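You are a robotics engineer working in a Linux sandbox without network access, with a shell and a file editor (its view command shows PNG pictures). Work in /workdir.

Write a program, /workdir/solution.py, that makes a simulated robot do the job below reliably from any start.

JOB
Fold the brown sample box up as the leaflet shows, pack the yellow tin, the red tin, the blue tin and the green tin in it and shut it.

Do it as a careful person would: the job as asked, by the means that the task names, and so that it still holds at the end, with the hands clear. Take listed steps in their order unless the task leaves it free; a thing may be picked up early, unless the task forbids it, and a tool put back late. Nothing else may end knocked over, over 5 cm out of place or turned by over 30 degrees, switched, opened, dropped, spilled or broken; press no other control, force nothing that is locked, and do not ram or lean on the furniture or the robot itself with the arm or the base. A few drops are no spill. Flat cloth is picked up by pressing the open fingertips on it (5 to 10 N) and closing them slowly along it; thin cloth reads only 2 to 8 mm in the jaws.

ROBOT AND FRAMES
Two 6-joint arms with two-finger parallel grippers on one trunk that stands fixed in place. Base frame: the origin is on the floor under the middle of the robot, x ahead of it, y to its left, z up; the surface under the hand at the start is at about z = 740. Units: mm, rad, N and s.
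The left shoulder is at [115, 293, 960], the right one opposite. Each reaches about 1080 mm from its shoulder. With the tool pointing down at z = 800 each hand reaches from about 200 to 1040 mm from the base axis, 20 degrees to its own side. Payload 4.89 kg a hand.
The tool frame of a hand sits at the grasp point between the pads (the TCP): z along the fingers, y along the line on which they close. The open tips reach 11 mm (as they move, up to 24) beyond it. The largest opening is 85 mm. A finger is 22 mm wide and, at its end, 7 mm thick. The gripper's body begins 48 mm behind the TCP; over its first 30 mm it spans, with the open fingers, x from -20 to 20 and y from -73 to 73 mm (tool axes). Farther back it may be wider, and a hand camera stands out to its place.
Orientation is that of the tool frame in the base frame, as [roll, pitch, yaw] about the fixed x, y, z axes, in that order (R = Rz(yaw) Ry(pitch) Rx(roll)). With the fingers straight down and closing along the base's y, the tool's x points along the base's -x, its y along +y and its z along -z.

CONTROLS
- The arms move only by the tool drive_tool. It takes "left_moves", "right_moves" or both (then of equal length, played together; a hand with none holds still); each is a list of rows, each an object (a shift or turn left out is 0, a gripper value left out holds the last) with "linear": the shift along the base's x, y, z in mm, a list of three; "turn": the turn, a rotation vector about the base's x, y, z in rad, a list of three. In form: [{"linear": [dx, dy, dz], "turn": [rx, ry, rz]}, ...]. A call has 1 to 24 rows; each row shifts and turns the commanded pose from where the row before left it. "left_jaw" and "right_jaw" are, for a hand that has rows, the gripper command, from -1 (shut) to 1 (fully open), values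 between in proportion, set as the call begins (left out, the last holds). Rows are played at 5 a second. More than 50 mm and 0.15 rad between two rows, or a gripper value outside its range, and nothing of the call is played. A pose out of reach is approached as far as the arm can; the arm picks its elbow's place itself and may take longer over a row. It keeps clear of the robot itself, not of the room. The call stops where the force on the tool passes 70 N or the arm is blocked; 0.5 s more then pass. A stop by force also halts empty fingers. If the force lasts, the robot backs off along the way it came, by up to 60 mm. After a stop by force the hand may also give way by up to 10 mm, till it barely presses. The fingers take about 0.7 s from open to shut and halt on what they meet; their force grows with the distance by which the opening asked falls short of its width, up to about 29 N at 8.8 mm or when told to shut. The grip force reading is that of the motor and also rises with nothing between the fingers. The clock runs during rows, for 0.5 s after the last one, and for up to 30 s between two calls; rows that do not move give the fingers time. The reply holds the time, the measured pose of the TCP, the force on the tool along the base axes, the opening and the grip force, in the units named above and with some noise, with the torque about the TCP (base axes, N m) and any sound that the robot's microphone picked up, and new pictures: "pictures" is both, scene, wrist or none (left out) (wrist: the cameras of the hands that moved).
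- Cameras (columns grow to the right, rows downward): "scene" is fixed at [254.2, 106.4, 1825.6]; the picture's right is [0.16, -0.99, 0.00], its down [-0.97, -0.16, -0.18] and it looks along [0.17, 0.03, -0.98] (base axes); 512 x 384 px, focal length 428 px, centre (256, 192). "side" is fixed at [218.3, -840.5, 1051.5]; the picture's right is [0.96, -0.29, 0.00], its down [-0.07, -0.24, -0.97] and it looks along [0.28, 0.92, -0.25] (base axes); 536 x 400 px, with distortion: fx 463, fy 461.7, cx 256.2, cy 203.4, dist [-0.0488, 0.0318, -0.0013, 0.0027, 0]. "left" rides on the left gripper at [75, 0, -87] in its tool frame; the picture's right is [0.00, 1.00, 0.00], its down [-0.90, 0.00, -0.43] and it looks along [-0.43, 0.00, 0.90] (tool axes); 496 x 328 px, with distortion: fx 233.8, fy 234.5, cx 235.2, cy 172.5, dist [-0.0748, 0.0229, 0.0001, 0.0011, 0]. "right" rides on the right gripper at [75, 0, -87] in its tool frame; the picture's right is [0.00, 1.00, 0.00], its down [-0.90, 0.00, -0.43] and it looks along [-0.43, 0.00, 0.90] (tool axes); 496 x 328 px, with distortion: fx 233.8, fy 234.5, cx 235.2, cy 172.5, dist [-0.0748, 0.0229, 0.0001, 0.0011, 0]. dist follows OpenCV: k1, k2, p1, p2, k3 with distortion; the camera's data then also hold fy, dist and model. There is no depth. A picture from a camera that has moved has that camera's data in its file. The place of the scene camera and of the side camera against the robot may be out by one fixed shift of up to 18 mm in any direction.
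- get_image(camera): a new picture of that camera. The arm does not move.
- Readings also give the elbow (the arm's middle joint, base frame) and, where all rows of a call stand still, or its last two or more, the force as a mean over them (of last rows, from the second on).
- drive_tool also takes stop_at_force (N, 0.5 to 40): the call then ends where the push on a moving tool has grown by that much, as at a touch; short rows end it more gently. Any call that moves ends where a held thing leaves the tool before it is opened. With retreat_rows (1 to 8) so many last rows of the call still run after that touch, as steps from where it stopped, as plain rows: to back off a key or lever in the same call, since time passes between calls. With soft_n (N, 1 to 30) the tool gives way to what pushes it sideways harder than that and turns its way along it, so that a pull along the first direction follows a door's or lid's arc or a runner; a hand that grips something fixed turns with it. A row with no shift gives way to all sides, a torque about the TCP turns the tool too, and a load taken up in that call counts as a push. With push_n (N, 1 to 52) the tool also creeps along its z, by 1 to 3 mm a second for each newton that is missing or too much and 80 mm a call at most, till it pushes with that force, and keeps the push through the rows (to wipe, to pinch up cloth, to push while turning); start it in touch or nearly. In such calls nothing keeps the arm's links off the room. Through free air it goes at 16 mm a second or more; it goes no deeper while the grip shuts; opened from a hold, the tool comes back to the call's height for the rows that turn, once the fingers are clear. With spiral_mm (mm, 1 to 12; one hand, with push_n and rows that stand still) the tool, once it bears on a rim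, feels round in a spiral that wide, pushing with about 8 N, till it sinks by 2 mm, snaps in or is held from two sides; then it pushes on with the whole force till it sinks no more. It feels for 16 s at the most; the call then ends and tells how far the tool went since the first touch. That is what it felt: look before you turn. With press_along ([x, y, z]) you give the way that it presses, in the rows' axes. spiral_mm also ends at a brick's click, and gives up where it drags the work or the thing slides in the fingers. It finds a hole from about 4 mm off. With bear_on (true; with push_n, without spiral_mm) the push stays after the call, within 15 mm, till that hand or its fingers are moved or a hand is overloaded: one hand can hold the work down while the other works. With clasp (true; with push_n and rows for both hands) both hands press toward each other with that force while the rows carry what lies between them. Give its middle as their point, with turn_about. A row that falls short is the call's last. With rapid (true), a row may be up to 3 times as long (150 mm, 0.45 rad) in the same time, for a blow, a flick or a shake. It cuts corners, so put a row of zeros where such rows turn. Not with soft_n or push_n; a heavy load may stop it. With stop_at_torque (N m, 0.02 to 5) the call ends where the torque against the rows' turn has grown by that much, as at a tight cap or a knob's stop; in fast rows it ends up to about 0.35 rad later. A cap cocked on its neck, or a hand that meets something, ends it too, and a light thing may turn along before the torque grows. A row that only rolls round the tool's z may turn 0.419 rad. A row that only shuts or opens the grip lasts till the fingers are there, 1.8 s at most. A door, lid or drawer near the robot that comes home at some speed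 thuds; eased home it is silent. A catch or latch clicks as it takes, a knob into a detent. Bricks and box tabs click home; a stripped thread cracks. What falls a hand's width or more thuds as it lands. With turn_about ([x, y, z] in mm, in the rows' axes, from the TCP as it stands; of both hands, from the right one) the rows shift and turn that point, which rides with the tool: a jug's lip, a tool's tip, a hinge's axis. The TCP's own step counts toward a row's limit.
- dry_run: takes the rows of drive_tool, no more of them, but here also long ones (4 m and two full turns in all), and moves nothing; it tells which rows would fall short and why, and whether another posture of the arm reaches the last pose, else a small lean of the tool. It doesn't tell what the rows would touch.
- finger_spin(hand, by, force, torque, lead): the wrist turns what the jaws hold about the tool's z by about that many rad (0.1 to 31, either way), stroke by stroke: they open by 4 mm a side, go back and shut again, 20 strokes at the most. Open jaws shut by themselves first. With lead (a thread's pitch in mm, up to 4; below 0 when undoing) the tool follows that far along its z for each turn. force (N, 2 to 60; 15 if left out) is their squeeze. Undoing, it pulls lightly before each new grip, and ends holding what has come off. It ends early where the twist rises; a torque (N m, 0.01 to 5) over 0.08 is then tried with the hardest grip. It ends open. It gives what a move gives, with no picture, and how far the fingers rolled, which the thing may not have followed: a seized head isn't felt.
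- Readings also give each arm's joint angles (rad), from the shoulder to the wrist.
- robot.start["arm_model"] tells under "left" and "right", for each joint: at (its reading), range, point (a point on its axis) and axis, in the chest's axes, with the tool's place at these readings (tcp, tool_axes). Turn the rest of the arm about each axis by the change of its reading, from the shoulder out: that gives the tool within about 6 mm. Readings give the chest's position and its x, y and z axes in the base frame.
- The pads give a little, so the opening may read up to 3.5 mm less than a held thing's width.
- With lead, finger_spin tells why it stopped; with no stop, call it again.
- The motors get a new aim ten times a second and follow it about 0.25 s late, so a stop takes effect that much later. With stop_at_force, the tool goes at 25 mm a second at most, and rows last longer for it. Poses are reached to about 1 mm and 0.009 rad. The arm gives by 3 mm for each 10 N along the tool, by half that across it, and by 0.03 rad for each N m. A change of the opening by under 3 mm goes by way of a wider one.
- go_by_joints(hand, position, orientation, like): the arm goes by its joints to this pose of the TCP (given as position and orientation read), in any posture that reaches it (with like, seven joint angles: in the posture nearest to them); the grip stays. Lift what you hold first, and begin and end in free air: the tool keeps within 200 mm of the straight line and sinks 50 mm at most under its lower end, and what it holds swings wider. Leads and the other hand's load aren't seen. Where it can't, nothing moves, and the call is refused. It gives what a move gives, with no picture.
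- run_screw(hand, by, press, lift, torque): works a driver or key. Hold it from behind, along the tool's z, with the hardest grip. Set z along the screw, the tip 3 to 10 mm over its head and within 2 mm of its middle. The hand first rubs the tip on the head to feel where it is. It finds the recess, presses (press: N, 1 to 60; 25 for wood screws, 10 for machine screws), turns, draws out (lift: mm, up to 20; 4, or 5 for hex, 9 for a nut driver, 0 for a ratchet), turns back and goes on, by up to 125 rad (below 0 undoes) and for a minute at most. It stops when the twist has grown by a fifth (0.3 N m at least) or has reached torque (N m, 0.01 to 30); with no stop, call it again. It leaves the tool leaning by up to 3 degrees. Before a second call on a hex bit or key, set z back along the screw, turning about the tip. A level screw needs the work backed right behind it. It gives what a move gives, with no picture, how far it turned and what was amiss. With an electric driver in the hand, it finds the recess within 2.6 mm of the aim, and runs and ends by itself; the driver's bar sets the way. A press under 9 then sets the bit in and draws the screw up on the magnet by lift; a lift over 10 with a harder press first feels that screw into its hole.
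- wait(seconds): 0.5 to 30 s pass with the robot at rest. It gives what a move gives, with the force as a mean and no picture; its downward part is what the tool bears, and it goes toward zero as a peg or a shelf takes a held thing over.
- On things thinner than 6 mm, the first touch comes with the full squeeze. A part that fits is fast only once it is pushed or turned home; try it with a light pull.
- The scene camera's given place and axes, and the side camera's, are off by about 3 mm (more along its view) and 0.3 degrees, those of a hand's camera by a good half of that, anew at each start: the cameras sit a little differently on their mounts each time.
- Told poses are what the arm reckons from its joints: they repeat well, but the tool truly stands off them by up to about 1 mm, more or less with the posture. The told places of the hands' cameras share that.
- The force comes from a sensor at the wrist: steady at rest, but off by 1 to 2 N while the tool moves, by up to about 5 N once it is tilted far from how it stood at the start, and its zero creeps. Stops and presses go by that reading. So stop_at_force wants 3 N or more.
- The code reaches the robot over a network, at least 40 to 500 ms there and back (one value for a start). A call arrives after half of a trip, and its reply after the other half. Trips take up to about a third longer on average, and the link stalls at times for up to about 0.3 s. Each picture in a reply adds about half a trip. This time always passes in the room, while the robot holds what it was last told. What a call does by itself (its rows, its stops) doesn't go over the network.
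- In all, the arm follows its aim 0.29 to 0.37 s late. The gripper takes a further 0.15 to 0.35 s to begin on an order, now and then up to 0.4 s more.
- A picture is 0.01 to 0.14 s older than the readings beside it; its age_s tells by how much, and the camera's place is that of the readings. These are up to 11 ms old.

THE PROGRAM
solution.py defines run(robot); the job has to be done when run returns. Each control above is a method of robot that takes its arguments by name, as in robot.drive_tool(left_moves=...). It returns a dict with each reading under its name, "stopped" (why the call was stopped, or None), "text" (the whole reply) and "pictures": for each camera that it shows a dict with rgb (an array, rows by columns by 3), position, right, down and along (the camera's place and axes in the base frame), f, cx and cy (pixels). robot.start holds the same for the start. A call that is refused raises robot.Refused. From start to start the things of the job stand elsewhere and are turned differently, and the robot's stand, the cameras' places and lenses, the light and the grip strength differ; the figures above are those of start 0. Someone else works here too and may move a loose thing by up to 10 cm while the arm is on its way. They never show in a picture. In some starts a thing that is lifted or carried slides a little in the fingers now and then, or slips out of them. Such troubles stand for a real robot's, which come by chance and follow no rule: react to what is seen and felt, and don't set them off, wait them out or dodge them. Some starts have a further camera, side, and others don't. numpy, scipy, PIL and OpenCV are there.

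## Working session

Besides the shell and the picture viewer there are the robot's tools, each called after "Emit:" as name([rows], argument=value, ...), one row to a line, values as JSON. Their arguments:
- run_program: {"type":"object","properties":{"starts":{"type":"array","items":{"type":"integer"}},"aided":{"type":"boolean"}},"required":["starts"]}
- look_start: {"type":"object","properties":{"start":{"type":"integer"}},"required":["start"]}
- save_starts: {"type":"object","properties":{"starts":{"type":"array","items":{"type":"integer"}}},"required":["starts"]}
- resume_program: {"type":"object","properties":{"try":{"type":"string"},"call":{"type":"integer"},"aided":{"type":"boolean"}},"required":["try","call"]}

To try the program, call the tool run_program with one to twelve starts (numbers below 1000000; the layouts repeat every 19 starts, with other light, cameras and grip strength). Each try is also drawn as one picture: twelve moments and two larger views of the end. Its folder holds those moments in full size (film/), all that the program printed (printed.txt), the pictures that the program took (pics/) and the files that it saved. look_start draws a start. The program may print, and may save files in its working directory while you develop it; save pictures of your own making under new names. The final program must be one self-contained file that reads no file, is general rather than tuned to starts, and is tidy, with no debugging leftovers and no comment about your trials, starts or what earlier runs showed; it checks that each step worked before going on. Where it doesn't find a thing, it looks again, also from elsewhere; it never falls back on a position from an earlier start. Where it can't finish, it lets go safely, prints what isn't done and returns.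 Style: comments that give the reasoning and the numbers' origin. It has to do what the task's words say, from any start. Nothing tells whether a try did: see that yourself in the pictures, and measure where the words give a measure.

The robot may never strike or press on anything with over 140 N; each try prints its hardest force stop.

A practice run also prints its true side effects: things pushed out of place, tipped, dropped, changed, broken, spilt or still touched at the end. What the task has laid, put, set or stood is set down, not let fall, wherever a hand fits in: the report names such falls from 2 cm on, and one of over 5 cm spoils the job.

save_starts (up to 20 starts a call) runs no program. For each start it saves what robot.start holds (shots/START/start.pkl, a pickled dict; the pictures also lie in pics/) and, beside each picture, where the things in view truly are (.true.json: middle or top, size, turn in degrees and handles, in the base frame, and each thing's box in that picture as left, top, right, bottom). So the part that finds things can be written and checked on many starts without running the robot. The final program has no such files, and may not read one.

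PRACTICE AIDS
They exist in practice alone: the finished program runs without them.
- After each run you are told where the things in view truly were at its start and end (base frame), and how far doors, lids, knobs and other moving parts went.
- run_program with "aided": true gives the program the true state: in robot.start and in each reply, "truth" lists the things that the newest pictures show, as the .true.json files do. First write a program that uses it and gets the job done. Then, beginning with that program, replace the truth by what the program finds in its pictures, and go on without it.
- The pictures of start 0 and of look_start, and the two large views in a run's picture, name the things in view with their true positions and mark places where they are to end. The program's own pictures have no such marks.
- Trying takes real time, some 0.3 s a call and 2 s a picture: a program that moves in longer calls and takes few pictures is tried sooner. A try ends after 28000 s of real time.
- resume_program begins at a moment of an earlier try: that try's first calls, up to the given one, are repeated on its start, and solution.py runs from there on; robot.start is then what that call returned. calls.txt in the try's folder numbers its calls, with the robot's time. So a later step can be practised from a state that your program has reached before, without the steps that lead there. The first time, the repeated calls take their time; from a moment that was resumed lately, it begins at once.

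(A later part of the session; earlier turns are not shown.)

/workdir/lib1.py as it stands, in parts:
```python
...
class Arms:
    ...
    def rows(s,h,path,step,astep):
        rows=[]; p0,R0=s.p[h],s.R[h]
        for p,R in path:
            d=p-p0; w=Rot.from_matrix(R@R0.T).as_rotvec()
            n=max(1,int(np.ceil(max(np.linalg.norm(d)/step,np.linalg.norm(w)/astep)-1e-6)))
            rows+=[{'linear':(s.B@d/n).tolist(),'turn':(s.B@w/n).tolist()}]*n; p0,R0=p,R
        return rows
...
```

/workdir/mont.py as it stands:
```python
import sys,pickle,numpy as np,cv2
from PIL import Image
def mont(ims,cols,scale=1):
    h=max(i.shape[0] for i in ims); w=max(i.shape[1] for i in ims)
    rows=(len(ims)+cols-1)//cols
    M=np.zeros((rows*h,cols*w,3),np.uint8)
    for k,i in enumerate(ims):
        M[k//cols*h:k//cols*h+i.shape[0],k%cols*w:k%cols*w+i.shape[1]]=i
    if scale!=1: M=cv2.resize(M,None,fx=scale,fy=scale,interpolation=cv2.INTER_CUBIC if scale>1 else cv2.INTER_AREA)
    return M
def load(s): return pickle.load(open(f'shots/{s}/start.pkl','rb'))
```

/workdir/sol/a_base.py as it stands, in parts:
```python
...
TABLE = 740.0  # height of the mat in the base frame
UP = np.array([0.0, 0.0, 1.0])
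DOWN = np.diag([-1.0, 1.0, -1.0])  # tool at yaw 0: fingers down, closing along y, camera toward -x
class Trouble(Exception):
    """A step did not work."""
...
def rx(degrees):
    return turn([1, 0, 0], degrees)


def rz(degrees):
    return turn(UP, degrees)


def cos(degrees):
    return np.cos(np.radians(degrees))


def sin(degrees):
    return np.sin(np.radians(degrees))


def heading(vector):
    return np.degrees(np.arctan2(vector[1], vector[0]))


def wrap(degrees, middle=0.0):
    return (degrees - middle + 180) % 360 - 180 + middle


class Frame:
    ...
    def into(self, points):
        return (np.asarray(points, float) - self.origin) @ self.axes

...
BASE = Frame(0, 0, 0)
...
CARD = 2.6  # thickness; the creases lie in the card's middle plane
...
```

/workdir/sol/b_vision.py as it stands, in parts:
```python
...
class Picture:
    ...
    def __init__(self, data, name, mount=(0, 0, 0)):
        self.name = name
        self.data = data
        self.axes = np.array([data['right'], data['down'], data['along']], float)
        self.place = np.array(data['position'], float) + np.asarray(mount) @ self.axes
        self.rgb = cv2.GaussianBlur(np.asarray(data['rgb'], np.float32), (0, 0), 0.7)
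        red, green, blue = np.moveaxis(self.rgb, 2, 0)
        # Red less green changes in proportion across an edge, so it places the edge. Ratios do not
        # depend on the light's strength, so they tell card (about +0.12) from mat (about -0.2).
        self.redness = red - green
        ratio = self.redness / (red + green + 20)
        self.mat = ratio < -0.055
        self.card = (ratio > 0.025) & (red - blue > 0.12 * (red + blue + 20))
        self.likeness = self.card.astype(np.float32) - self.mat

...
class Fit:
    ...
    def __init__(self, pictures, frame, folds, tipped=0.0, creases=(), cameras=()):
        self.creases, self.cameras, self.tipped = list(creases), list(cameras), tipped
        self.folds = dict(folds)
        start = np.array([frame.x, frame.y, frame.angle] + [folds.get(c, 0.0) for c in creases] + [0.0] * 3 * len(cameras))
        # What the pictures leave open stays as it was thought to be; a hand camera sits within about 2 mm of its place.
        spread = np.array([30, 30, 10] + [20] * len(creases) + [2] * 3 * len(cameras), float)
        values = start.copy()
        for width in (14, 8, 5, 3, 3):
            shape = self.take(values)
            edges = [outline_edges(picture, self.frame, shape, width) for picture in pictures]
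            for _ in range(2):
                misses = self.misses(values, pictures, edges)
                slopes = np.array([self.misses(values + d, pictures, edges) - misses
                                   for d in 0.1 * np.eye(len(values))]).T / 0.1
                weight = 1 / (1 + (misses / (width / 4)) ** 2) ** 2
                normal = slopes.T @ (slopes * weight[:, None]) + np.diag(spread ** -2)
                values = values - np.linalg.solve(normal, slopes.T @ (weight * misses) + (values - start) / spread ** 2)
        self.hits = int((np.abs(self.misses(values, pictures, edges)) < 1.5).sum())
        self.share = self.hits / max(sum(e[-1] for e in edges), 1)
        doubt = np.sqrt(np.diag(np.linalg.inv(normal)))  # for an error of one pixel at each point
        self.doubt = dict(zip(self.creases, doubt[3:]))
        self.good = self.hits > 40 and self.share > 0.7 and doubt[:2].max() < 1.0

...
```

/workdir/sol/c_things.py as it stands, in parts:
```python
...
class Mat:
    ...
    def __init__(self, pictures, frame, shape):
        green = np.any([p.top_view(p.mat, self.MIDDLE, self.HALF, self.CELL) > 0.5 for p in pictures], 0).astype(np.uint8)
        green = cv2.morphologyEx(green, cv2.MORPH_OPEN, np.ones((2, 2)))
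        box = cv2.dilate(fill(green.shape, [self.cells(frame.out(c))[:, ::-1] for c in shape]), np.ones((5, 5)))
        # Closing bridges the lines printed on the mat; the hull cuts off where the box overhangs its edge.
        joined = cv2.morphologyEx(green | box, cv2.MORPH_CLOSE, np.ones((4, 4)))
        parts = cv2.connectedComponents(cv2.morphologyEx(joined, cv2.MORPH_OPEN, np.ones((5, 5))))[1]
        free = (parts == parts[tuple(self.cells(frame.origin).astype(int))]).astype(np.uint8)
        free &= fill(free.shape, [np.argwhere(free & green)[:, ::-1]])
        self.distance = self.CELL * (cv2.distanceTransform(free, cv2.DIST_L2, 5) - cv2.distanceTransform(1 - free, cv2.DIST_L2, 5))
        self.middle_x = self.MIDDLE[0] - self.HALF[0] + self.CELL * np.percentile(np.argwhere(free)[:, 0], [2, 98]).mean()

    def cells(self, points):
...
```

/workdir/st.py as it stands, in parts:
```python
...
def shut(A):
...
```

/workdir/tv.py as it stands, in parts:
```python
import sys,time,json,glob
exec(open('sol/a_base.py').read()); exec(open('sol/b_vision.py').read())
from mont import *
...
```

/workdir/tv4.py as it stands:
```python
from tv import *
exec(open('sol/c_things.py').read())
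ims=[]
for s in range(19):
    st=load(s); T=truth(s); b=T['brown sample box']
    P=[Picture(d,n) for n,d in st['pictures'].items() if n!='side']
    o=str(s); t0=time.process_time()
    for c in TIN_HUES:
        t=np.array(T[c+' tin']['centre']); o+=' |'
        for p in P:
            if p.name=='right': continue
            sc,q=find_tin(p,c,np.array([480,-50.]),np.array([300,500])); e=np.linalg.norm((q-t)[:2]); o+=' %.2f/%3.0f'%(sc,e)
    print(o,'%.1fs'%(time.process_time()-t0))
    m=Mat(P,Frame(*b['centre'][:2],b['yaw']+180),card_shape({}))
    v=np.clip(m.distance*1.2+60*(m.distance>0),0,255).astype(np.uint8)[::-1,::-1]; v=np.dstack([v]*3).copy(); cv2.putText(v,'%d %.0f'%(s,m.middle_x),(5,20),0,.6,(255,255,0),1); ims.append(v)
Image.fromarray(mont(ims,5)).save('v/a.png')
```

View /workdir/v/a.png

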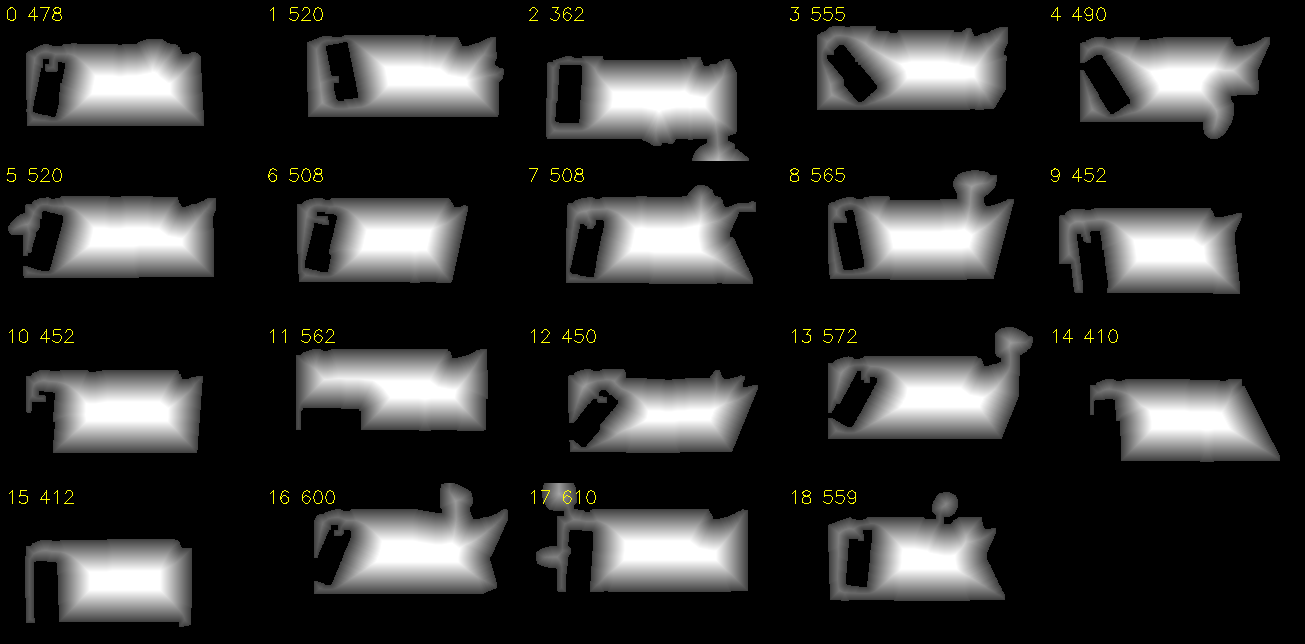

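```bash
cd /workdir; python - <<'E'
import re
s=open('sol/b_vision.py').read()
s=s.replace("        self.mat = ratio < -0.055\n","        self.mat = (ratio < -0.055) & (blue - green < 0.4 * (green - red)) & (blue < 235)  # not the arms' blue caps\n")
s=s.replace("""        # What the pictures leave open stays as it was thought to be; a hand camera sits within about 2 mm of its place.
        spread = np.array([30, 30, 10] + [20] * len(creases) + [2] * 3 * len(cameras), float)
""","""        # What the pictures leave open stays as it was thought to be. A hand camera sits within about
        # 2 mm of its told place, the scene camera within 18.
        spread = np.array([30, 30, 10] + [20] * len(creases) + [12 if c == 'scene' else 2 for c in cameras for _ in 'xyz'], float)
""")
open('sol/b_vision.py','w').write(s)
s=open('sol/c_things.py').read()
s=s.replace("""        self.middle_x = self.MIDDLE[0] - self.HALF[0] + self.CELL * np.percentile(np.argwhere(free)[:, 0], [2, 98]).mean()
""","""        self.widest = self.MIDDLE - self.HALF + self.CELL * np.argwhere(self.distance > self.distance.max() - 8).mean(0)
""")
open('sol/c_things.py','w').write(s)
E
sed -i "s/'%d %.0f'%(s,m.middle_x)/'%d %s'%(s,m.widest.round())/" tv4.py; python tv4.py >/dev/null; python tv.py | cut -c1-120 | head -20; python tv4.py > /dev/null
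cat > sol/d_hands.py <<'E'


# ---------------------------------------------------------------- the hands

def tool(yaw=0.0, lean=0.0):
    """Fingers down, turned by yaw, with the wrist leaning toward +Y.

    At yaw 0 the jaws close along Y and the camera is toward -X; at yaw -90 the camera is toward +Y.
    """
    return rx(-lean) @ rz(yaw) @ DOWN


def tip_reach(width):
    """How far the fingertips reach past the TCP: they swing on 57 mm links, from 11 mm when open to 24 when shut."""
    return 24 - 57.15 + np.sqrt(57.15 ** 2 - (width / 2 - 5.5) ** 2)


class Arms:
    """Both hands and the robot's last reply. Paths and readings are in the frame self.box."""

    def __init__(self, robot):
        self.robot, self.reply, self.box = robot, robot.start, BASE
        self.left, self.right = Hand(self, 'left', 1), Hand(self, 'right', -1)

    def other(self, hand):
        return self.right if hand is self.left else self.left

    def drive(self, paths, step=45.0, rest=0, **options):
        """Plays each hand's poses, in rows of at most step mm, then rest still rows. Tells whether a touch ended it."""
        paths = {hand: hand.in_rows(path, step) for hand, path in paths.items()}
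        count = max(len(path) for path in paths.values()) + rest
        paths = {hand: path + path[-1:] * (count - len(path)) for hand, path in paths.items()}
        for first in range(0, count, 24):
            call = {}
            for hand, path in paths.items():
                call[hand.name + '_moves'] = [hand.row_to(pose) for pose in path[first:first + 24]]
                call[hand.name + '_jaw'] = hand.jaw / 42.5 - 1
            self.reply = self.robot.drive_tool(**call, **options)
            stopped = self.reply['stopped'] or ('out of reach' if 'out of reach' in self.reply['text'] else None)
            if not stopped:
                continue
            for hand in paths:
                hand.sync()
            if 'held thing left' in stopped:  # card that both fingers touched has sprung away: go on from here
                gaps = [max(hand.rows_apart(hand.pose, path[k], step) for hand, path in paths.items())
                        for k in range(first, min(first + 24, count))]
                nearest = first + int(np.argmin(gaps))
                return self.drive({hand: path[nearest:] for hand, path in paths.items()}, step, **options)
            if 'stop_at_force' in options and 'limit' not in stopped and stopped != 'out of reach':
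                return True
            raise Trouble(stopped)
        return False

    def wait(self, seconds):
        self.reply = self.robot.wait(seconds=seconds)


class Hand:
    """One arm. A point is (place of the fingertips, tool axes); a pose is the same for the TCP in the base frame."""

    def __init__(self, arms, name, side):
        self.arms, self.name, self.side = arms, name, side
        self.foot = np.array(arms.reply['arm_model'][name]['point'][0][:2])  # the arm's upright first axis
        self.jaw = self.width = min(self.read('width'), 85.0)  # the opening asked for, and the one the fingers have
        self.zero = np.zeros(3)
        self.pressing = False
        self.sync()

    def read(self, what):
        return self.arms.reply[f'{self.name}_{what}']

    def sync(self):
        """Takes the measured pose for the commanded one."""
        self.pose = np.array(self.read('position'), float), Rotation.from_euler('xyz', self.read('orientation')).as_matrix()

    def tip(self):
        along = Rotation.from_euler('xyz', self.read('orientation')).as_matrix()[:, 2]
        return self.arms.box.into(self.read('position') + along * tip_reach(self.read('width')))

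    def force(self):
        return (self.read('ft_force') - self.zero) @ self.arms.box.axes

    def tare(self):
        self.zero = np.array(self.read('ft_force'))

    def reach(self, points):
        """How far base-frame points lie within the ring, 330 to 870 mm from its foot, where the upright tool works well."""
        radius = np.linalg.norm(points[..., :2] - self.foot, axis=-1)
        return np.minimum(radius - 330, 870 - radius)

    def mid_yaw(self, place):
        """The yaw at which the last joint is in the middle of its +-175 degrees; the wrist is 133 off the arm's plane."""
        out = place[:2] - self.foot
        return heading(out) + self.side * np.degrees(np.arcsin(min(133 / np.linalg.norm(out), 1)))

    @staticmethod
    def rows_apart(a, b, step):
        return max(np.linalg.norm(b[0] - a[0]) / step, Rotation.from_matrix(b[1] @ a[1].T).magnitude() / 0.145)

    def in_rows(self, path, step):
        poses = []
        for a, b in zip([self.pose] + path, path):
            count = max(int(np.ceil(self.rows_apart(a, b, step) - 1e-6)), 1)
            swing = Rotation.from_matrix(b[1] @ a[1].T).as_rotvec()
            poses += [(a[0] + (b[0] - a[0]) * share, Rotation.from_rotvec(swing * share).as_matrix() @ a[1])
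                      for share in np.arange(1, count + 1) / count]
        return poses

    def row_to(self, pose):
        row = {'linear': np.round(pose[0] - self.pose[0], 4).tolist(),
               'turn': np.round(Rotation.from_matrix(pose[1] @ self.pose[1].T).as_rotvec(), 6).tolist()}
        self.pose = pose
        return row

    def poses(self, points, corner=(0, 0), frame=None):
        """corner is the spot of the fingertips, in the tool's x and y, that goes through the points."""
        frame = frame or self.arms.box
        return [(frame.out(tip - axes @ [*corner, tip_reach(self.width)]), frame.axes @ axes) for tip, axes in points]

    def move(self, points, width=None, corner=(0, 0), **options):
        if width is not None:
            self.jaw = self.width = width
        return self.arms.drive({self: self.poses(points, corner)}, **options)

    def shift(self, x=0.0, y=0.0, z=0.0, **options):
        return self.arms.drive({self: [(self.pose[0] + self.arms.box.axes @ [x, y, z], self.pose[1])]}, **options)

    def open(self, width):
        self.jaw = self.width = width
        self.shift(rest=4)

    def pinch(self, least, most, what):
        """Shuts the jaws and checks that they hold something of the right thickness."""
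        self.jaw = 0.0
        self.shift(rest=5)
        self.check_grip(least, most, what)
        self.width = self.read('width')

    def check_grip(self, least, most, what):
        if not least <= self.read('width') <= most:
            raise Trouble(f"the {self.name} hand does not hold the {what}: its jaws read {self.read('width')} mm")

    def route(self, tip, axes, over, frame=None):
        """Poses up to the height over, across and down to the point, turning the way that the last joint allows."""
        ends = []
        for place, turned in (self.pose, *self.poses([(tip, axes)], frame=frame)):
            tip = place + turned[:, 2] * tip_reach(self.width)
            across = np.cross(-UP, turned[:, 2])
            lean = across / max(np.linalg.norm(across), 1e-9) * np.arccos(np.clip(-turned[2, 2], -1, 1))
            yaw = heading((Rotation.from_rotvec(-lean).as_matrix() @ turned @ DOWN)[:, 0])
            ends.append(np.array([*tip, *lean, wrap(yaw, self.mid_yaw(place - 220 * turned[:, 2]))]))
        high = [np.array([*end[:2], max(end[2], TABLE + over), *end[3:]]) for end in ends]
        count = 1 + int(max(np.linalg.norm(high[1][:3] - high[0][:3]) / 44, np.linalg.norm((high[1] - high[0])[3:] * [1, 1, 1, np.pi / 180]) / 0.14))
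        stations = list(np.linspace(*high, count + 1)) + ends[1:]
        return self.poses([(s[:3] - BASE.origin, Rotation.from_rotvec(s[3:6]).as_matrix() @ tool(s[6])) for s in stations], frame=BASE)

    def travel(self, tip, axes, over, width=None, frame=None):
        self.lift_off()
        if width is not None:
            self.jaw = self.width = width
        self.arms.drive({self: self.route(tip, axes, over, frame)}, rest=1)
        self.sync()

    def press(self, force):
        """Comes down slowly on what lies under the fingers and keeps pressing on it."""
        self.tare()
        if not self.shift(z=-24, step=2, stop_at_force=5):
            raise Trouble(f'the {self.name} hand finds nothing to press on')
        self.pressing = True
        self.shift(rest=3, push_n=force, bear_on=True, press_along=[0, 0, -1])
        self.sync()

    def lift_off(self):
        """Ends a press. The commanded pose lies some 10 mm under the measured one then, by the arm's give."""
        if self.pressing:
            self.pressing = False
            self.shift(z=24, step=8, rest=1)
            self.sync()


class Flap:
    """A panel that lies flat on the mat and is folded up by the narrow side of the fingertips.

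    crease is the point of the crease where the work is done, out the direction to the free edge.
    """

    def __init__(self, hand, crease, out, length, axes):
        self.hand, self.length, self.axes = hand, length, axes
        self.crease, self.out = np.array([*crease, 0.0]), np.array([*out, 0.0])

    def point(self, u, z):
        """The fingers' side (11 from their middle) at u from the crease."""
        return self.crease + self.out * (11 + u) + z * UP, self.axes

    def round_crease(self, radius, angle):
        """The fingers' corner against the panel's underside, which is half the card's thickness off the crease."""
        return self.point(radius * cos(angle) + CARD / 2 * sin(angle), radius * sin(angle) + CARD / 2 * (1 - cos(angle)))

    def push(self):
        return self.hand.force() @ self.out

    def pry(self, angle):
        """Lifts the free edge by friction: the fingers press on it toward the crease and swing up about the crease."""
        hand = self.hand
        hand.move([self.point(self.length + 8, z) for z in (12, 6, 4)], step=25, rest=2)
        hand.tare()
        if not hand.shift(z=-8, step=0.6, stop_at_force=3):
            raise Trouble('no mat beside the edge to be lifted')
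        self.crease[2] = hand.tip()[2]
        if self.crease[2] > 2.2:
            raise Trouble('the fingers came down on the card, not beside it')
        hand.shift(z=1)
        # The tips skim 0.3 over the mat: pressed on it they would stick. The arm gives about 0.4 mm for each newton.
        u = self.length - 3
        hand.move([self.point(self.length + 4, 0.3), self.point(u, 0.3)], step=3, rest=2)
        while self.push() < 8:
            u -= max(1.0, (10 - self.push()) / 2.5)
            if u < self.length - 14:
                raise Trouble('the edge to be lifted is not there')
            hand.move([self.point(u, 0.3)], rest=2)
        self.length = (hand.tip() - self.crease) @ self.out - 11
        u = min(u, self.length - 3.5)
        hand.move([self.round_crease(u, a) for a in (2, 6, 12, 20, 28)], rest=2)
        reached = 28
        lifted = self.push() > 2.5
        if lifted:
            hand.move([self.round_crease(u, a) for a in np.linspace(36, angle, 4)], rest=2)
            reached = angle
            lifted = np.linalg.norm(hand.force()) > 2.5
        clear = self.length + 6
        hand.move([self.point(clear * cos(a), clear * sin(a)) for a in np.linspace(reached, 10, 4)] + [self.point(clear, 3)], step=15)
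        if not lifted:
            raise Trouble('the edge slipped off the fingers')

    def fold(self, angle, radius, seconds, along):
        """Goes under the lifted panel, along mm farther in Y, pushes it over to the angle and holds it there."""
        self.crease[1] += along
        length = self.length
        self.hand.move([self.point(length + 6, 3)], step=25)
        self.hand.move([self.point(length * u, z) for u, z in ((0.88, 3), (0.72, 0.3 * length), (0.5, 0.48 * length))], step=6)
        self.hand.move([self.round_crease(radius, a) for a in [*range(90, angle, 10), angle]], step=8)
        self.hand.arms.wait(seconds)
        self.hand.move([self.round_crease(radius, a) for a in range(angle - 10, 99, -15)] + [self.point(5, length + 20)], step=14)
E
```

```text
0 0.4s 0.05s  | d  13.8  -3.5  -0.4 n114 1.00 ok  | d   1.2   1.6  -0.3 n107 1.00 ok
1 0.5s 0.05s  | d   7.8  -7.6   0.5 n 89 0.98 ok  | d  -0.5   0.4   0.7 n139 0.97 ok
2 0.5s 0.06s  | d  -1.5   7.9  -0.0 n105 0.91 ok  | d   0.2   1.0  -0.2 n 91 1.00 ok
3 0.5s 0.05s  | d  -4.6  13.8   0.6 n 93 0.94 ok  | d   3.8   2.3   0.6 n211 0.97 ok
4 0.5s 0.06s  | d -13.5  -2.0   0.5 n 93 0.93 ok  | d   1.5   0.9   0.4 n112 0.95 ok
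5 0.5s 0.05s  | d  10.7   8.0   0.7 n 85 0.92 ok  | d   4.8  -1.4   0.4 n155 0.91 ok
6 0.5s 0.05s  | d -10.1 -11.7   0.2 n148 0.99 ok  | d  -2.4   0.4   0.4 n120 1.00 ok
7 0.4s 0.05s  | d -16.1   6.9   0.2 n 70 0.67 BAD  | d   1.0  -2.0   0.4 n 93 0.73 ok
8 0.4s 0.05s  | d   5.5  -7.6   0.1 n 95 0.74 ok  | d   0.7   1.0   0.0 n100 0.93 ok
9 0.5s 0.05s  | d -15.2  -0.9  -0.0 n104 0.89 ok  | d   0.8   2.0  -0.1 n 93 0.99 ok
10 0.4s 0.05s  | d -10.4  -8.7  -0.3 n125 1.00 ok  | d   0.4  -0.1  -0.6 n120 0.98 ok
11 0.4s 0.05s  | d   1.0   5.0  -0.1 n 85 0.98 ok  | d   0.5  -1.5  -0.1 n104 0.93 ok
12 0.5s 0.04s  | d  -4.6 -12.9   0.1 n 85 0.70 ok  | d   1.2   1.6  -0.1 n100 1.00 ok
13 0.4s 0.04s  | d   9.8   1.9   0.6 n117 0.95 ok  | d   2.1  -3.1   0.4 n111 0.82 ok
14 0.4s 0.05s  | d  -0.4 -14.8   0.4 n 89 0.98 ok  | d   2.8   0.6   0.2 n 94 0.90 ok
15 0.4s 0.05s  | d   0.3  -4.2  -0.1 n136 0.91 ok  | d   1.8   0.9  -0.2 n118 1.00 ok
16 0.4s 0.04s  | d  -9.2  10.6   0.0 n139 0.99 ok  | d   0.8  -2.1  -0.2 n105 0.90 ok
17 0.4s 0.04s  | d   1.4  -3.1   0.1 n 63 0.79 ok  | d   0.6   2.1  -0.4 n 84 1.00 ok
18 0.4s 0.05s  | d   9.2  -8.5  -0.5 n 81 0.89 ok  | d   0.6   0.5  -0.7 n108 0.90 ok
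```

View /workdir/v/a.png

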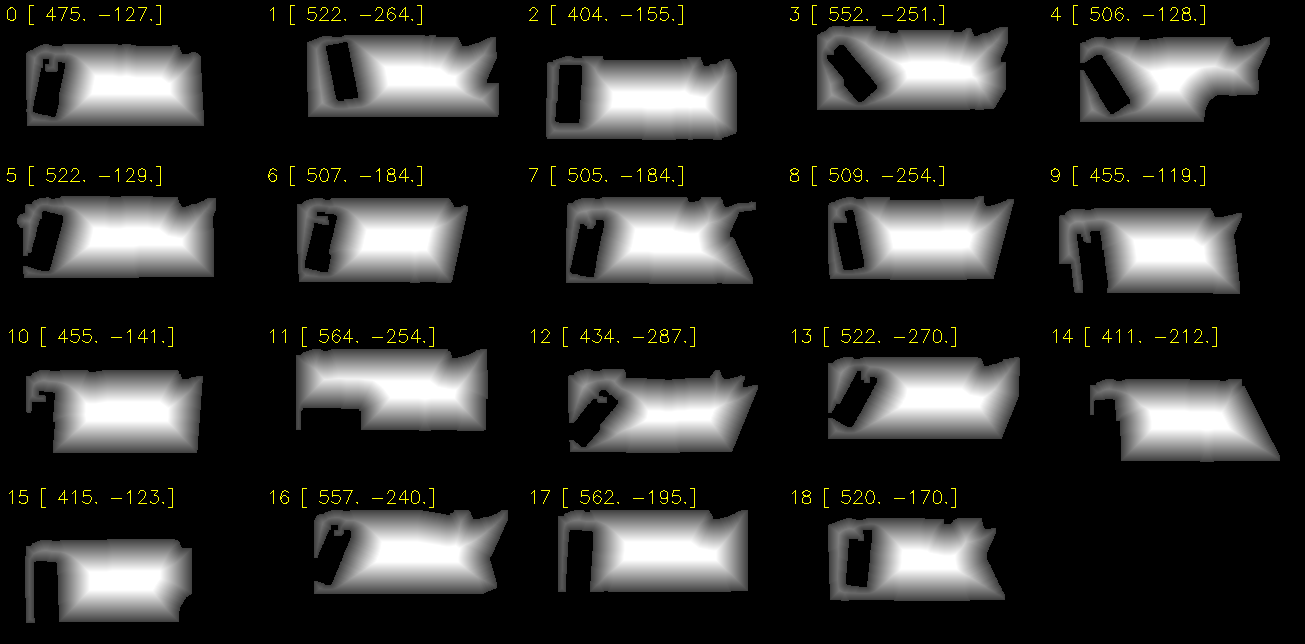

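```bash
cd /workdir; grep -h 'STOP' runs/*/log.txt | sed 's/.*STOP//' | sed 's/[0-9.]\+/N/g' | sort | uniq -c | sort -rn | head; grep -h -i 'limit\|blocked' runs/*/log.txt | cut -c1-200 | tail -4; sed 's/  */ /g; s/\[ /[/g' runs/021*/log.txt | cut -c1-150 | tail -32;  sed 's/  */ /g; s/\[ /[/g' runs/022*/log.txt | cut -c1-150 | head -30; cat runs/022*/solution.py | tail -12
```

```text
     23  row N (right hand): passed its limit  
     18  row N (left hand): changed by as much 
      7  row N (right hand): changed by as muc 
      3  row N (right hand): passed its limit  stops so far: N, the hardest at N N
      2  row N (right hand): passed its limit 
      2  row N (left hand): the held thing left the tool; the comman 
      2  row N (left hand): passed its limit a 
      2  reach 
      2  -N/-N: z-N>N F[N N]  +N/N: zN>N F[-N  N] 
      1  row N (right hand): the force on the tool changed by as muc 
#86 t116  | r tip [ 386.6 -430.4    0.2] F [-0.9  0.5  0. ] w9.9 o[0 0 0] STOP row 1 (right hand): passed its limit  
#56 t489 righted | l tip [ 1.7 59.  51.2] F [ 0.6 -1.1  5.3] w0.0 o[0 0 0] STOP row 9 (left hand): passed its limit a 
#102 t578 bw up | r tip [   2.7 -131.1  113.2] F [-0.7 -3.3  7.6] w85.1 o[-1  2  4] STOP row 19 (right hand): passed its limit 
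#104 t580 lid 38 | r tip [   5.5 -116.8  118.4] F [ 0.5 -2.   6.4] w85.1 o[-1  1  4] STOP row 5 (right hand): passed its limit  
#6 front pry L48.9 z0.7 u48.9 z0.2 N8.1 Fz4.3; u45.1 z21.7 N13.3 Fz2.2; u33.4 z36.8 N10.8 Fz5.7;
 T: IW 4 WT 10 Rbe -6 Rs 85 Ls 84 Lfe 86
#11 t173 scoop | l tip [0.7 136.3 18.3] F [1.1 0.9 0.3] w30.1 o[-3 -2 29] 
#12 t175 pinch | l tip [0.5 134.7 18.9] F [2.2 -6.7 1.5] w3.2 o[-2 -1 29] 
 T: IW 17 WT 23 FW 3 Rbe -6 Lfe 86 Rfe 86 Rs 85 Ls 84
#14 t180 up | l tip [1. 66.4 74.9] F [0.5 2.3 -3.7] w3.2 o[-2 1 30] 
 T: box [-0.3 -0.2 3. ] dyaw 0 tilt 1; IW 4 WT 12 BW 1 FW 86 Lfe 89 Rfe 89 Rbe -6 Rs 84 Ls 83
 T: IW 6 WT 11 Rbe -6 Rs 84 Ls 83 FW 44 Lfe 89
#20 t192 roll in | l tip [0.5 56.8 60.4] F [3.1 2.2 0. ] w60.8 o[-2 0 30] 
 T: WT 25 IW 13 FW 91 Lfe 97 Rfe 98 Rbe -6 Rs 84 Ls 83
#23 t196 w46 | l tip [0.8 60.9 49. ] F [3.6 -0. 5.7] w47.4 o[-2 0 29] 
 T: WT 44 IW 16 FW 91 Lfe 98 Rfe 99 Rbe -6 Rs 84 Ls 83
#25 t198 roll 2 | l tip [1.5 55.6 44.7] F [-0.1 1.4 12.2] w35.8 o[-2 0 29] 
 T: WT 58 IW 40 FW 91 Lfe 97 Rfe 98 Rbe -6 Rs 85 Ls 85
#27 t201 roll down | l tip [0.9 53. 24.1] F [-0.7 -0.8 4.1] w34.9 o[-2 1 29] 
 T: WT 92 IW 44 FW 90 Lfe 92 Rfe 92 Rbe -6 Rs 90 Ls 90
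#29 t203 w | l tip [0.8 58.3 17.2] F [-1.3 -3.2 4.3] w25.3 o[-2 0 29] 
 T: WT 98 IW 56 FW 89 Lfe 90 Rfe 90 Rbe -6 Rs 90 Ls 90
#31 t205 squeeze | l tip [0.5 62.3 16.8] F [-1.5 -9.8 7.8] w17.9 o[-2 2 29] 
 T: WT 83 IW 83 FW 89 Lfe 90 Rfe 90 Rbe -6 Rs 90 Ls 90
#33 t207 down | l tip [0.5 62.7 16.9] F [-3.7 -5.6 20.8] w17.3 o[-1 3 29] 
 T: WT 81 IW 86 FW 89 Lfe 90 Rfe 90 Rbe -6 Rs 90 Ls 90
#35 t210 open | l tip [0.7 63.6 18.4] F [-0.4 0. -0.2] w30.1 o[-2 2 29] 
 T: WT 77 IW 102 FW 90 Lfe 90 Rfe 90 Rbe -6 Rs 89 Ls 89
th: 30
right_moment: [0.09, 0.12, -0.09]
right_width: 41.6
right_grasp_force: 3.7
right_joint angles: [-0.112, 0.553, 0.0, 2.478, 3.051, 0.77, -1.543]
right_elbow: [283.0, -437.9, 1320.9]
chest position: [-0.6, 0.1, 959.7]
chest axes: [[1.0, 0.0, 0.0005], [0.0, 1.0, -0.0002], [-0.0005, 0.0002, 1.0]]
 T: WT 78 IW 102 FW 90 Rbe -5 Rfe 90 Lfe 90 Rs 89 Ls 89
#5 t220 touch | l tip [-1.1 67.7 53. ] F [0.2 -0.4 0.6] w0.0 o[-2 2 29] STOP row 1 (left hand): changed by as much heard: click, click
 T: WT 81 IW 98 FW 90 Rfe 90 Lfe 90 Rbe -5 Rs 89 Ls 89
#7 t222 press | l tip [-0.5 67. 52.5] F [-0.3 -0. 6.1] w0.0 o[-1 2 29] 
 T: WT 81 IW 98 FW 90 Rfe 90 Lfe 90 Rbe -5 Rs 89 Ls 89
#9 t223 press | l tip [-0.2 66.3 51.9] F [-2.9 0. 14.7] w0.0 o[-1 2 29] 
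 T: WT 82 IW 97 FW 90 Rfe 90 Lfe 90 Rbe -5 Rs 89 Ls 89
#11 t225 press | l tip [-0.2 66. 51.4] F [-3.9 -0.4 21.5] w0.0 o[-1 2 28] 
 T: WT 87 IW 92 FW 90 Rfe 90 Lfe 90 Rbe -5 Rs 89 Ls 89
 T: WT 87 IW 92 FW 89 Rbe -5 Rfe 90 Lfe 90 Rs 89 Ls 89
#17 t234 pinch | l tip [0. 65.5 14.2] F [0.1 2.7 -0.2] w9.3 o[-2 1 29] 
 T: IW 93 WT 87 FW 90 Rfe 90 Lfe 90 Rbe -5 Rs 89 Ls 89
 T: WT 86 IW 93 FW 89 Rfe 90 Lfe 90 Rbe -5 Rs 89 Ls 89
 T: WT 86 IW 93 FW 89 Rbe -5 Rs 89 Ls 89 Lfe 90 Rfe 90
    A.go(F,w=30,hold=4,tag='open'); A.look('side')
def run(robot):
    A=Arms(robot,(469.3,-99.5),-7.3)
    A.last=robot.wait(seconds=1); print(A.last['text'][-300:])
    A.by(F,[0,0,60]); A.go(F,[0,10,90],RZ(90)@DOWN,w=85); A.look('left')
    A.go(F,[0,65,70],RZ(90)@DOWN,w=0,hold=4); A.tare(F)
    A.by(F,[0,0,-25],stop_at_force=5,tag='touch'); A.look('side')
    for i in range(3): A.by(F,[0,0,-3.5],hold=3,tag='press'); A.look('side')
    A.by(F,[0,0,40]); A.look('side')
    A.go(F,[0,65.5,70],DOWN,w=30); A.go(F,[0,65.5,15],DOWN,w=30); A.go(F,w=0,hold=5,tag='pinch'); A.look('side')
    A.go(F,w=30,hold=4); A.look('side')
    A.by(F,[0,0,60]); A.go(F,[0,10,90],RZ(90)@DOWN,w=85); A.look('left')
```

```bash
cd /workdir; grep -l 'righted.*limit\|bw up.*limit' runs/*/log.txt; for f in $(grep -l 'righted.*limit\|bw up.*limit' runs/*/log.txt); do echo $f; sed 's/  */ /g; s/\[ /[/g' $f | grep -B3 -A4 'righted.*limit\|bw up.*limit' | cut -c1-170; done; echo; sed 's/  */ /g; s/\[ /[/g' runs/029*/log.txt | cut -c1-140 | tail -52; sed 's/  */ /g; s/\[ /[/g' runs/030*/log.txt | cut -c1-140 | head -24
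```

```text
runs/025_start0/log.txt
runs/028_start0/log.txt
runs/025_start0/log.txt
#57 over u-12.4 z27.0 N0.1 Fz-0.5;
 T: box [16. 3. 42.] dyaw 1 tilt 36; Fl 1 BW 36 Rbe 87 Lw 97 Lbe 87 Rs 89 Ls 90 WT 86 IW 94
 T: box [16. 3. 42.] dyaw 1 tilt 36; WT 86 FW 89 IW 94 Rfe 90 Lfe 90 Rs 89 Ls 90 Rbe 87 Lbe 87 BW 36 Fl 1
#67 t487 righted | l tip [3.5 60.8 35.9] F [0.2 -0.6 2.3] w9.6 o[0 0 0] STOP row 9 (left hand): passed its limit a 
 T: box [17. -5. 1.] dyaw 0 tilt 0; WT 88 IW 91 FW 89 Rfe 90 Lfe 90 Fl 1 Rs 89 Ls 90 Rbe 87 Lbe 87
#73 t498 grip | l tip [-137.8 312.5 7.4] F [0.2 -1.1 0.7] w40.0 o[0 0 0] 
#74 t500 lifted | l tip [-137.5 312.8 100.9] F [0.2 -0.3 -0.2] w40.0 o[0 0 -1] 
#77 t506 set | l tip [32.1 -25.7 6.7] F [0.1 -0.3 0.6] w40.0 o[0 1 -1] STOP row 1 (left hand): changed by as much 
--
#101 t554 lifted | l tip [67.8 285.7 99.5] F [0.1 0.3 0. ] w39.7 o[0 0 0] 
#104 t559 set | l tip [-31.5 21. 8.5] F [0.8 0.5 0.4] w39.7 o[1 0 0] STOP row 1 (left hand): changed by as much 
 T: box [11. -4. 1.] dyaw 1 tilt 0; WT 88 Rfe 90 Rs 89 IW 91 FW 89 Rbe 87 Lfe 90 Fl 1 BW 36 Ls 90 Lbe 87 Lid -1
#113 t578 bw up | r tip [3.9 -116.7 111.6] F [-0.3 -3.6 8.6] w85.8 o[0 0 5] STOP row 20 (right hand): passed its limit 
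 T: box [13. 1. 1.] dyaw 1 tilt 0; WT 88 Lid -26 Fl -86 FW 90 IW 91 Rfe 90 Lfe 90 Lw 97 BW 91 Rs 89 Rbe 98 Ls 90
#115 t580 lid 38 | r tip [5.8 -105.4 114.8] F [-0.6 -2.4 8. ] w85.8 o[-1 1 3] STOP row 4 (right hand): passed its limit 
 T: box [14. 2. 1.] dyaw 1 tilt 0; WT 88 Lid -22 Fl -92 FW 90 IW 91 Rfe 90 Lfe 90 Lw 97 BW 91 Rs 89 Rbe 95 Lbe 95
#119 t585 lid 25 | r tip [-0.4 -37.5 54.8] F [-1.3 -0.1 0.7] w85.1 o[0 -1 0] 
runs/028_start0/log.txt
#46 over u-11.8 z27.2 N-0.2 Fz-0.1;
 T: box [18. 4. 42.] dyaw 0 tilt 36; Fl 1 BW 36 Rbe 87 Lw 97 Rs 89 Ls 90 WT 86 IW 94 FW 89
 T: box [18. 4. 42.] dyaw 0 tilt 36; WT 86 FW 89 IW 94 Rs 89 Ls 90 Rbe 87 Lbe 87 BW 36 Fl 1
#56 t489 righted | l tip [1.7 59. 51.2] F [0.6 -1.1 5.3] w0.0 o[0 0 0] STOP row 9 (left hand): passed its limit a 
 T: box [20. -8. 2.] dyaw 0 tilt 0; WT 95 FW 89 IW 84 Fl 1 Rs 90 Ls 90 Rbe 87 BW 34 Lid -2 Lw 97
#62 t500 grip | l tip [-138.7 311.4 7.8] F [-0.2 0.5 -0.6] w40.0 o[0 0 0] 
#63 t502 lifted | l tip [-138.4 311.4 101.1] F [0.3 0.5 -0.4] w40.0 o[0 0 0] 
#66 t508 set | l tip [31. -26.7 7. ] F [0. 0. 0.4] w40.0 o[0 0 -1] STOP row 1 (left hand): changed by as much 
--
#90 t554 lifted | l tip [68. 284.9 100.6] F [0.1 0.7 -0.7] w39.7 o[0 0 0] 
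#93 t559 set | l tip [-31.9 20.8 8. ] F [0.6 0.8 -0.4] w39.7 o[0 0 0] STOP row 1 (left hand): changed by as much 
 T: box [9. -7. 1.] dyaw 1 tilt 0; WT 95 Rs 90 IW 84 FW 89 Rbe 87 Fl 1 Ls 90 BW 34 Lid -2 Lw 97
#102 t578 bw up | r tip [2.7 -131.1 113.2] F [-0.7 -3.3 7.6] w85.1 o[-1 2 4] STOP row 19 (right hand): passed its limit 
 T: box [11. -7. 1.] dyaw 1 tilt 0; WT 93 Lid -28 FW 90 IW 86 Fl -59 Lw 97 BW 91 Rs 90 Rbe 93 Ls 90
#104 t580 lid 38 | r tip [5.5 -116.8 118.4] F [0.5 -2. 6.4] w85.1 o[-1 1 4] STOP row 5 (right hand): passed its limit 
 T: box [12. -5. 1.] dyaw 1 tilt 0; WT 93 Lid -22 FW 90 IW 86 Fl -66 Lw 97 BW 91 Rs 90 Rbe 95 Ls 90
#108 t585 lid 25 | r tip [-0.5 -37. 54.4] F [-1.1 -0.4 1.3] w85.1 o[0 -1 0] 

#5 t390 touch | r tip [-141.5 -183.6 0.4] F [-0.5 0.8 0.9] w10.2 o[-1 0 30] STOP row 9 (right hand): changed by as muc 
#10 wing pry L38.6 z0.4 u38.7 z0.1 N6.5 Fz0.9; u38.6 z0.1 N9.8 Fz2.4; u36.0 z15.0 N12.0 Fz-0.1; u19.5 z32.1 N5.9 Fz3.5;
#12 raised u21.0 z18.9 N5.4 Fz1.2;
#13 over u-28.9 z6.1 N5.0 Fz12.0;
 T: box [0. -15. 42.] dyaw 0 tilt 36; BW 36 Rw 97 Rbe 87 Lw 97 Lbe 87 Rs 89 Ls 90 WT 86
#19 t420 touch | r tip [0. -304. 0.3] F [0.6 -0.3 1.3] w10.2 o[0 -1 31] STOP row 9 (right hand): changed by as muc 
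#23 flap pry L41.7 z0.3 u41.7 z0.6 N12.5 Fz0.4; u37.9 z17.4 N10.6 Fz0.0; u21.4 z35.7 N7.6 Fz6.3;
#25 raised u22.2 z19.9 N3.2 Fz-0.7;
#26 over u-11.7 z27.6 N3.4 Fz-0.2;
 T: box [1. -15. 42.] dyaw 0 tilt 36; BW 36 Fl 62 Rw 97 Rbe 87 Lw 97 Lbe 87 Rs 89 Ls 90 WT 86
held thing left
 T: box [1. -15. 42.] dyaw 0 tilt 36; WT 86 FW 89 IW 94 Rs 89 Ls 90 Rbe 87 Lbe 87 BW 36 Fl 62 Rw 97
#37 t454 righted | l tip [-0.1 65.5 15.2] F [1. -0.7 0.6] w9.6 o[-1 0 -1] 
 T: box [1. 1. 1.] dyaw 0 tilt 0; WT 85 IW 94 FW 89 Rs 89 Ls 90 Fl 62 Rbe 87 Lbe 87 BW 35 Lid -1
#43 t465 grip | l tip [-137.4 312.1 5.9] F [-0.2 0.4 0.2] w40.0 o[0 1 0] 
#44 t467 lifted | l tip [-137. 312.3 99.5] F [-0.9 0.5 -1.2] w40.0 o[-1 0 -1] 
#47 t473 set | l tip [32.4 -25.4 5.2] F [-0.2 -0.7 0.8] w40.0 o[-1 0 -1] STOP row 1 (left hand): changed by as much 
#52 t483 grip | l tip [-66.8 313.7 6.5] F [0.1 0. 0.4] w40.0 o[-1 0 0] 
#53 t485 lifted | l tip [-66.6 313.6 100. ] F [-0.1 0. -0.9] w40.0 o[-1 0 0] 
#56 t491 set | l tip [-31.5 -26.8 5.7] F [-0.3 -0.7 0.5] w40.0 o[0 0 -1] STOP row 1 (left hand): changed by as much 
#61 t501 grip | l tip [-2. 284.5 6.9] F [0. 0.1 2.5] w40.0 o[0 0 0] 
#62 t503 lifted | l tip [-2.2 284.7 99.9] F [0.6 0.6 -1.1] w40.0 o[-1 0 0] 
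#65 t509 set | l tip [32.5 22.3 6. ] F [-0.3 -0.1 1. ] w40.0 o[0 0 -1] STOP row 1 (left hand): changed by as much 
#70 t519 grip | l tip [67.9 283.5 6.5] F [-0.3 0.3 -0.1] w39.7 o[0 0 -1] 
#71 t521 lifted | l tip [68.3 283.7 99.8] F [0.2 0.1 -0.9] w39.7 o[0 0 -1] 
#74 t527 set | l tip [-31.6 19.4 5.4] F [1. 0.5 1.3] w39.7 o[0 0 0] STOP row 1 (left hand): changed by as much 
 T: box [1. 1. 1.] dyaw 0 tilt 0; WT 85 IW 94 Rs 89 FW 89 Rbe 87 Ls 90 BW 35 Fl 62 Lbe 87 Rw 97 Lid -1 Lw 97
#83 t546 bw up | r tip [-0.1 -95.8 85.9] F [-1.2 0. 1.2] w85.1 o[-1 0 22] 
 T: box [1. 1. 2.] dyaw 0 tilt 0; WT 89 Lid 5 FW 89 IW 90 BW 88 Rbe 89 Lbe 89 Rw 97 Lw 97 Fl 62 Rs 89 Ls 90
#85 t549 lid 38 | r tip [0.4 -44.1 62.7] F [-2.3 -0.9 1.6] w85.1 o[-2 0 23] 
 T: box [1. 1. 2.] dyaw 0 tilt 0; WT 90 Lid 48 FW 89 BW 90 IW 90 Fl 62 Rbe 90 Lbe 90 Rw 97 Lw 97 Rs 89 Ls 90
held thing left
#90 t555 lid 25 | r tip [1. -38.7 57.2] F [-1.2 -0.2 1.7] w85.1 o[0 0 -1] 
 T: box [1. 9. 1.] dyaw -1 tilt 0; BW 90 Lid 58 WT 90 FW 89 Fl 62 Lbe 90 Rbe 90 IW 90 Lw 97 Rw 97 Ls 90 Rs 89
#92 t559 tuck | l tip [0.3 43.3 78.3] F [-0.2 4.3 1. ] w60.8 o[-1 -4 1] 
 T: box [1. -1. 1.] dyaw 0 tilt 0; Fl 132 Lid 69 WT 90 BW 84 IW 90 FW 89 Lbe 89 Rbe 89 Lw 97 Rw 97 Ls 90 Rs 89
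#94 t561 lid 13 | r tip [1.2 -34. 56.1] F [-3.7 -2.9 15.7] w86.1 | l tip [-0.4 48.3 72.8] F [-0.1 2.4 -9.4] w60.2 
 T: Fl 155 Lid 69 WT 90 BW 90 IW 90 FW 89 Lbe 90 Rbe 90 Lw 97 Rw 97 Ls 90 Rs 89
#97 t565 lid 0 | r tip [1.2 -29.5 39.7] F [-0.6 0. 1.4] w85.1 o[-1 0 0] 
 T: box [1. 3. 1.] dyaw 0 tilt 0; Lid 90 BW 90 Lbe 90 Rbe 90 WT 90 Rw 97 Lw 97 FW 89 Fl 90 Ls 90 Rs 89 IW 90
#101 t569 press | l tip [-0.4 39.7 53.5] F [-1.6 -0.4 10. ] w61.1 o[-1 1 0] 
 T: box [1. 3. 1.] dyaw 0 tilt 0; WT 90 Lid 93 IW 90 BW 90 Fl 88 FW 89 Rbe 90 Lbe 90 Rw 97 Lw 97 Rs 90 Ls 90
 T: box [1. 3. 1.] dyaw 0 tilt 0; WT 90 IW 90 Fl 88 FW 89 Lid 93 BW 90 Rw 97 Rbe 90 Lbe 90 Lw 97 Rs 90 Ls 90
 T: box [1. 4. 1.] dyaw 0 tilt 0; Lid 58 Fl 83 BW 74 Rw 97 Lw 97 Rbe 88 Lbe 89 WT 90 FW 89 IW 90 Rs 90 Ls 90
 T: box [1. 5. 1.] dyaw 0 tilt 0; Lid 58 Fl 83 BW 74 Rw 97 Lw 97 Rbe 88 Lbe 88 WT 90 FW 89 IW 90 Rs 90 Ls 90
held thing left
#4 t555 lid 25 | r tip [-0. -37. 55.3] F [-1.2 -0.6 1.8] w85.1 o[2 -1 -1] 
 T: box [0. 7. 1.] dyaw 0 tilt 0; Lid 62 BW 90 Fl 62 WT 90 Rbe 90 Lbe 90 FW 89 IW 90 Rw 97 Lw 97 Rs 89 Ls 90
#6 t558 tuck | l tip [-0. 62.6 62.4] F [2.1 0.9 0.6] w60.5 o[0 0 1] 
 T: box [0. 2. 1.] dyaw 0 tilt 0; WT 90 Fl 102 Lid 70 BW 85 FW 89 IW 90 Lbe 89 Rbe 89 Lw 97 Rw 97 Ls 90 Rs 89
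#8 t561 lid 13 | r tip [0.3 -32.9 51.1] F [-1.1 -1.6 3.6] w86.4 | l tip [0.1 65.8 59.9] F [2. 1. -0.3] w60.5 
 T: box [0. 2. 1.] dyaw 0 tilt 0; Fl 95 WT 90 Lid 78 BW 86 FW 89 Lbe 89 Rbe 89 Lw 97 Rw 97 Ls 90 Rs 89
 T: box [0. 4. 1.] dyaw 0 tilt 0; Lid 79 BW 86 Lbe 89 Rbe 89 WT 90 Fl 93 Lw 97 Rw 97 FW 89 Ls 90 Rs 89
#12 t564 lid 0 | r tip [-0.2 -28.6 39.8] F [0.3 0.9 1.9] w85.1 o[2 -1 0] 
 T: box [0. 5. 1.] dyaw 0 tilt 0; Lid 92 BW 89 Rbe 90 Lbe 90 WT 90 Rw 97 Lw 97 FW 89 IW 90 Fl 88 Rs 89 Ls 90
#16 t569 press | l tip [0.1 40.6 53.8] F [-1.6 -0.3 4.1] w60.5 o[0 0 0] 
 T: box [0. 5. 1.] dyaw 0 tilt 0; WT 90 Lid 94 BW 89 IW 90 Fl 86 FW 89 Rbe 90 Lbe 90 Rw 97 Lw 97 Rs 90 Ls 90
 T: box [0. 5. 1.] dyaw 0 tilt 0; WT 90 IW 90 Fl 86 FW 89 Lid 94 Rw 97 Lw 97 Rs 90 Ls 90 BW 89 Rbe 90 Lbe 90
 T: box [0. 5. 1.] dyaw 0 tilt 0; WT 90 FW 89 IW 90 Fl 85 BW 88 Lid 94 Rbe 90 Lbe 90 Rw 97 Lw 97 Rs 90 Ls 90
 T: box [0. 5. 1.] dyaw 0 tilt 0; WT 90 FW 89 IW 90 Fl 85 BW 88 Lid 94 Rbe 90 Lbe 90 Rw 97 Lw 97 Rs 90 Ls 90
 T: box [0. 5. 1.] dyaw 0 tilt 0; WT 90 FW 89 IW 90 Fl 85 BW 88 Lid 94 Rbe 90 Lbe 90 Rw 97 Lw 97 Rs 90 Ls 90
 T: box [0. 5. 1.] dyaw 0 tilt 0; WT 90 FW 89 IW 90 Fl 85 BW 88 Lid 94 Rbe 90 Lbe 90 Rw 97 Lw 97 Rs 90 Ls 90
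 T: box [0. 5. 1.] dyaw 0 tilt 0; WT 90 FW 89 IW 90 Fl 85 BW 88 Lid 94 Rbe 90 Lbe 90 Rw 97 Lw 97 Rs 90 Ls 90
 T: box [0. 5. 1.] dyaw 0 tilt 0; WT 90 FW 89 IW 90 Fl 85 BW 88 Lid 94 Lbe 90 Rw 97 Lw 97 Rs 90 Ls 90
```

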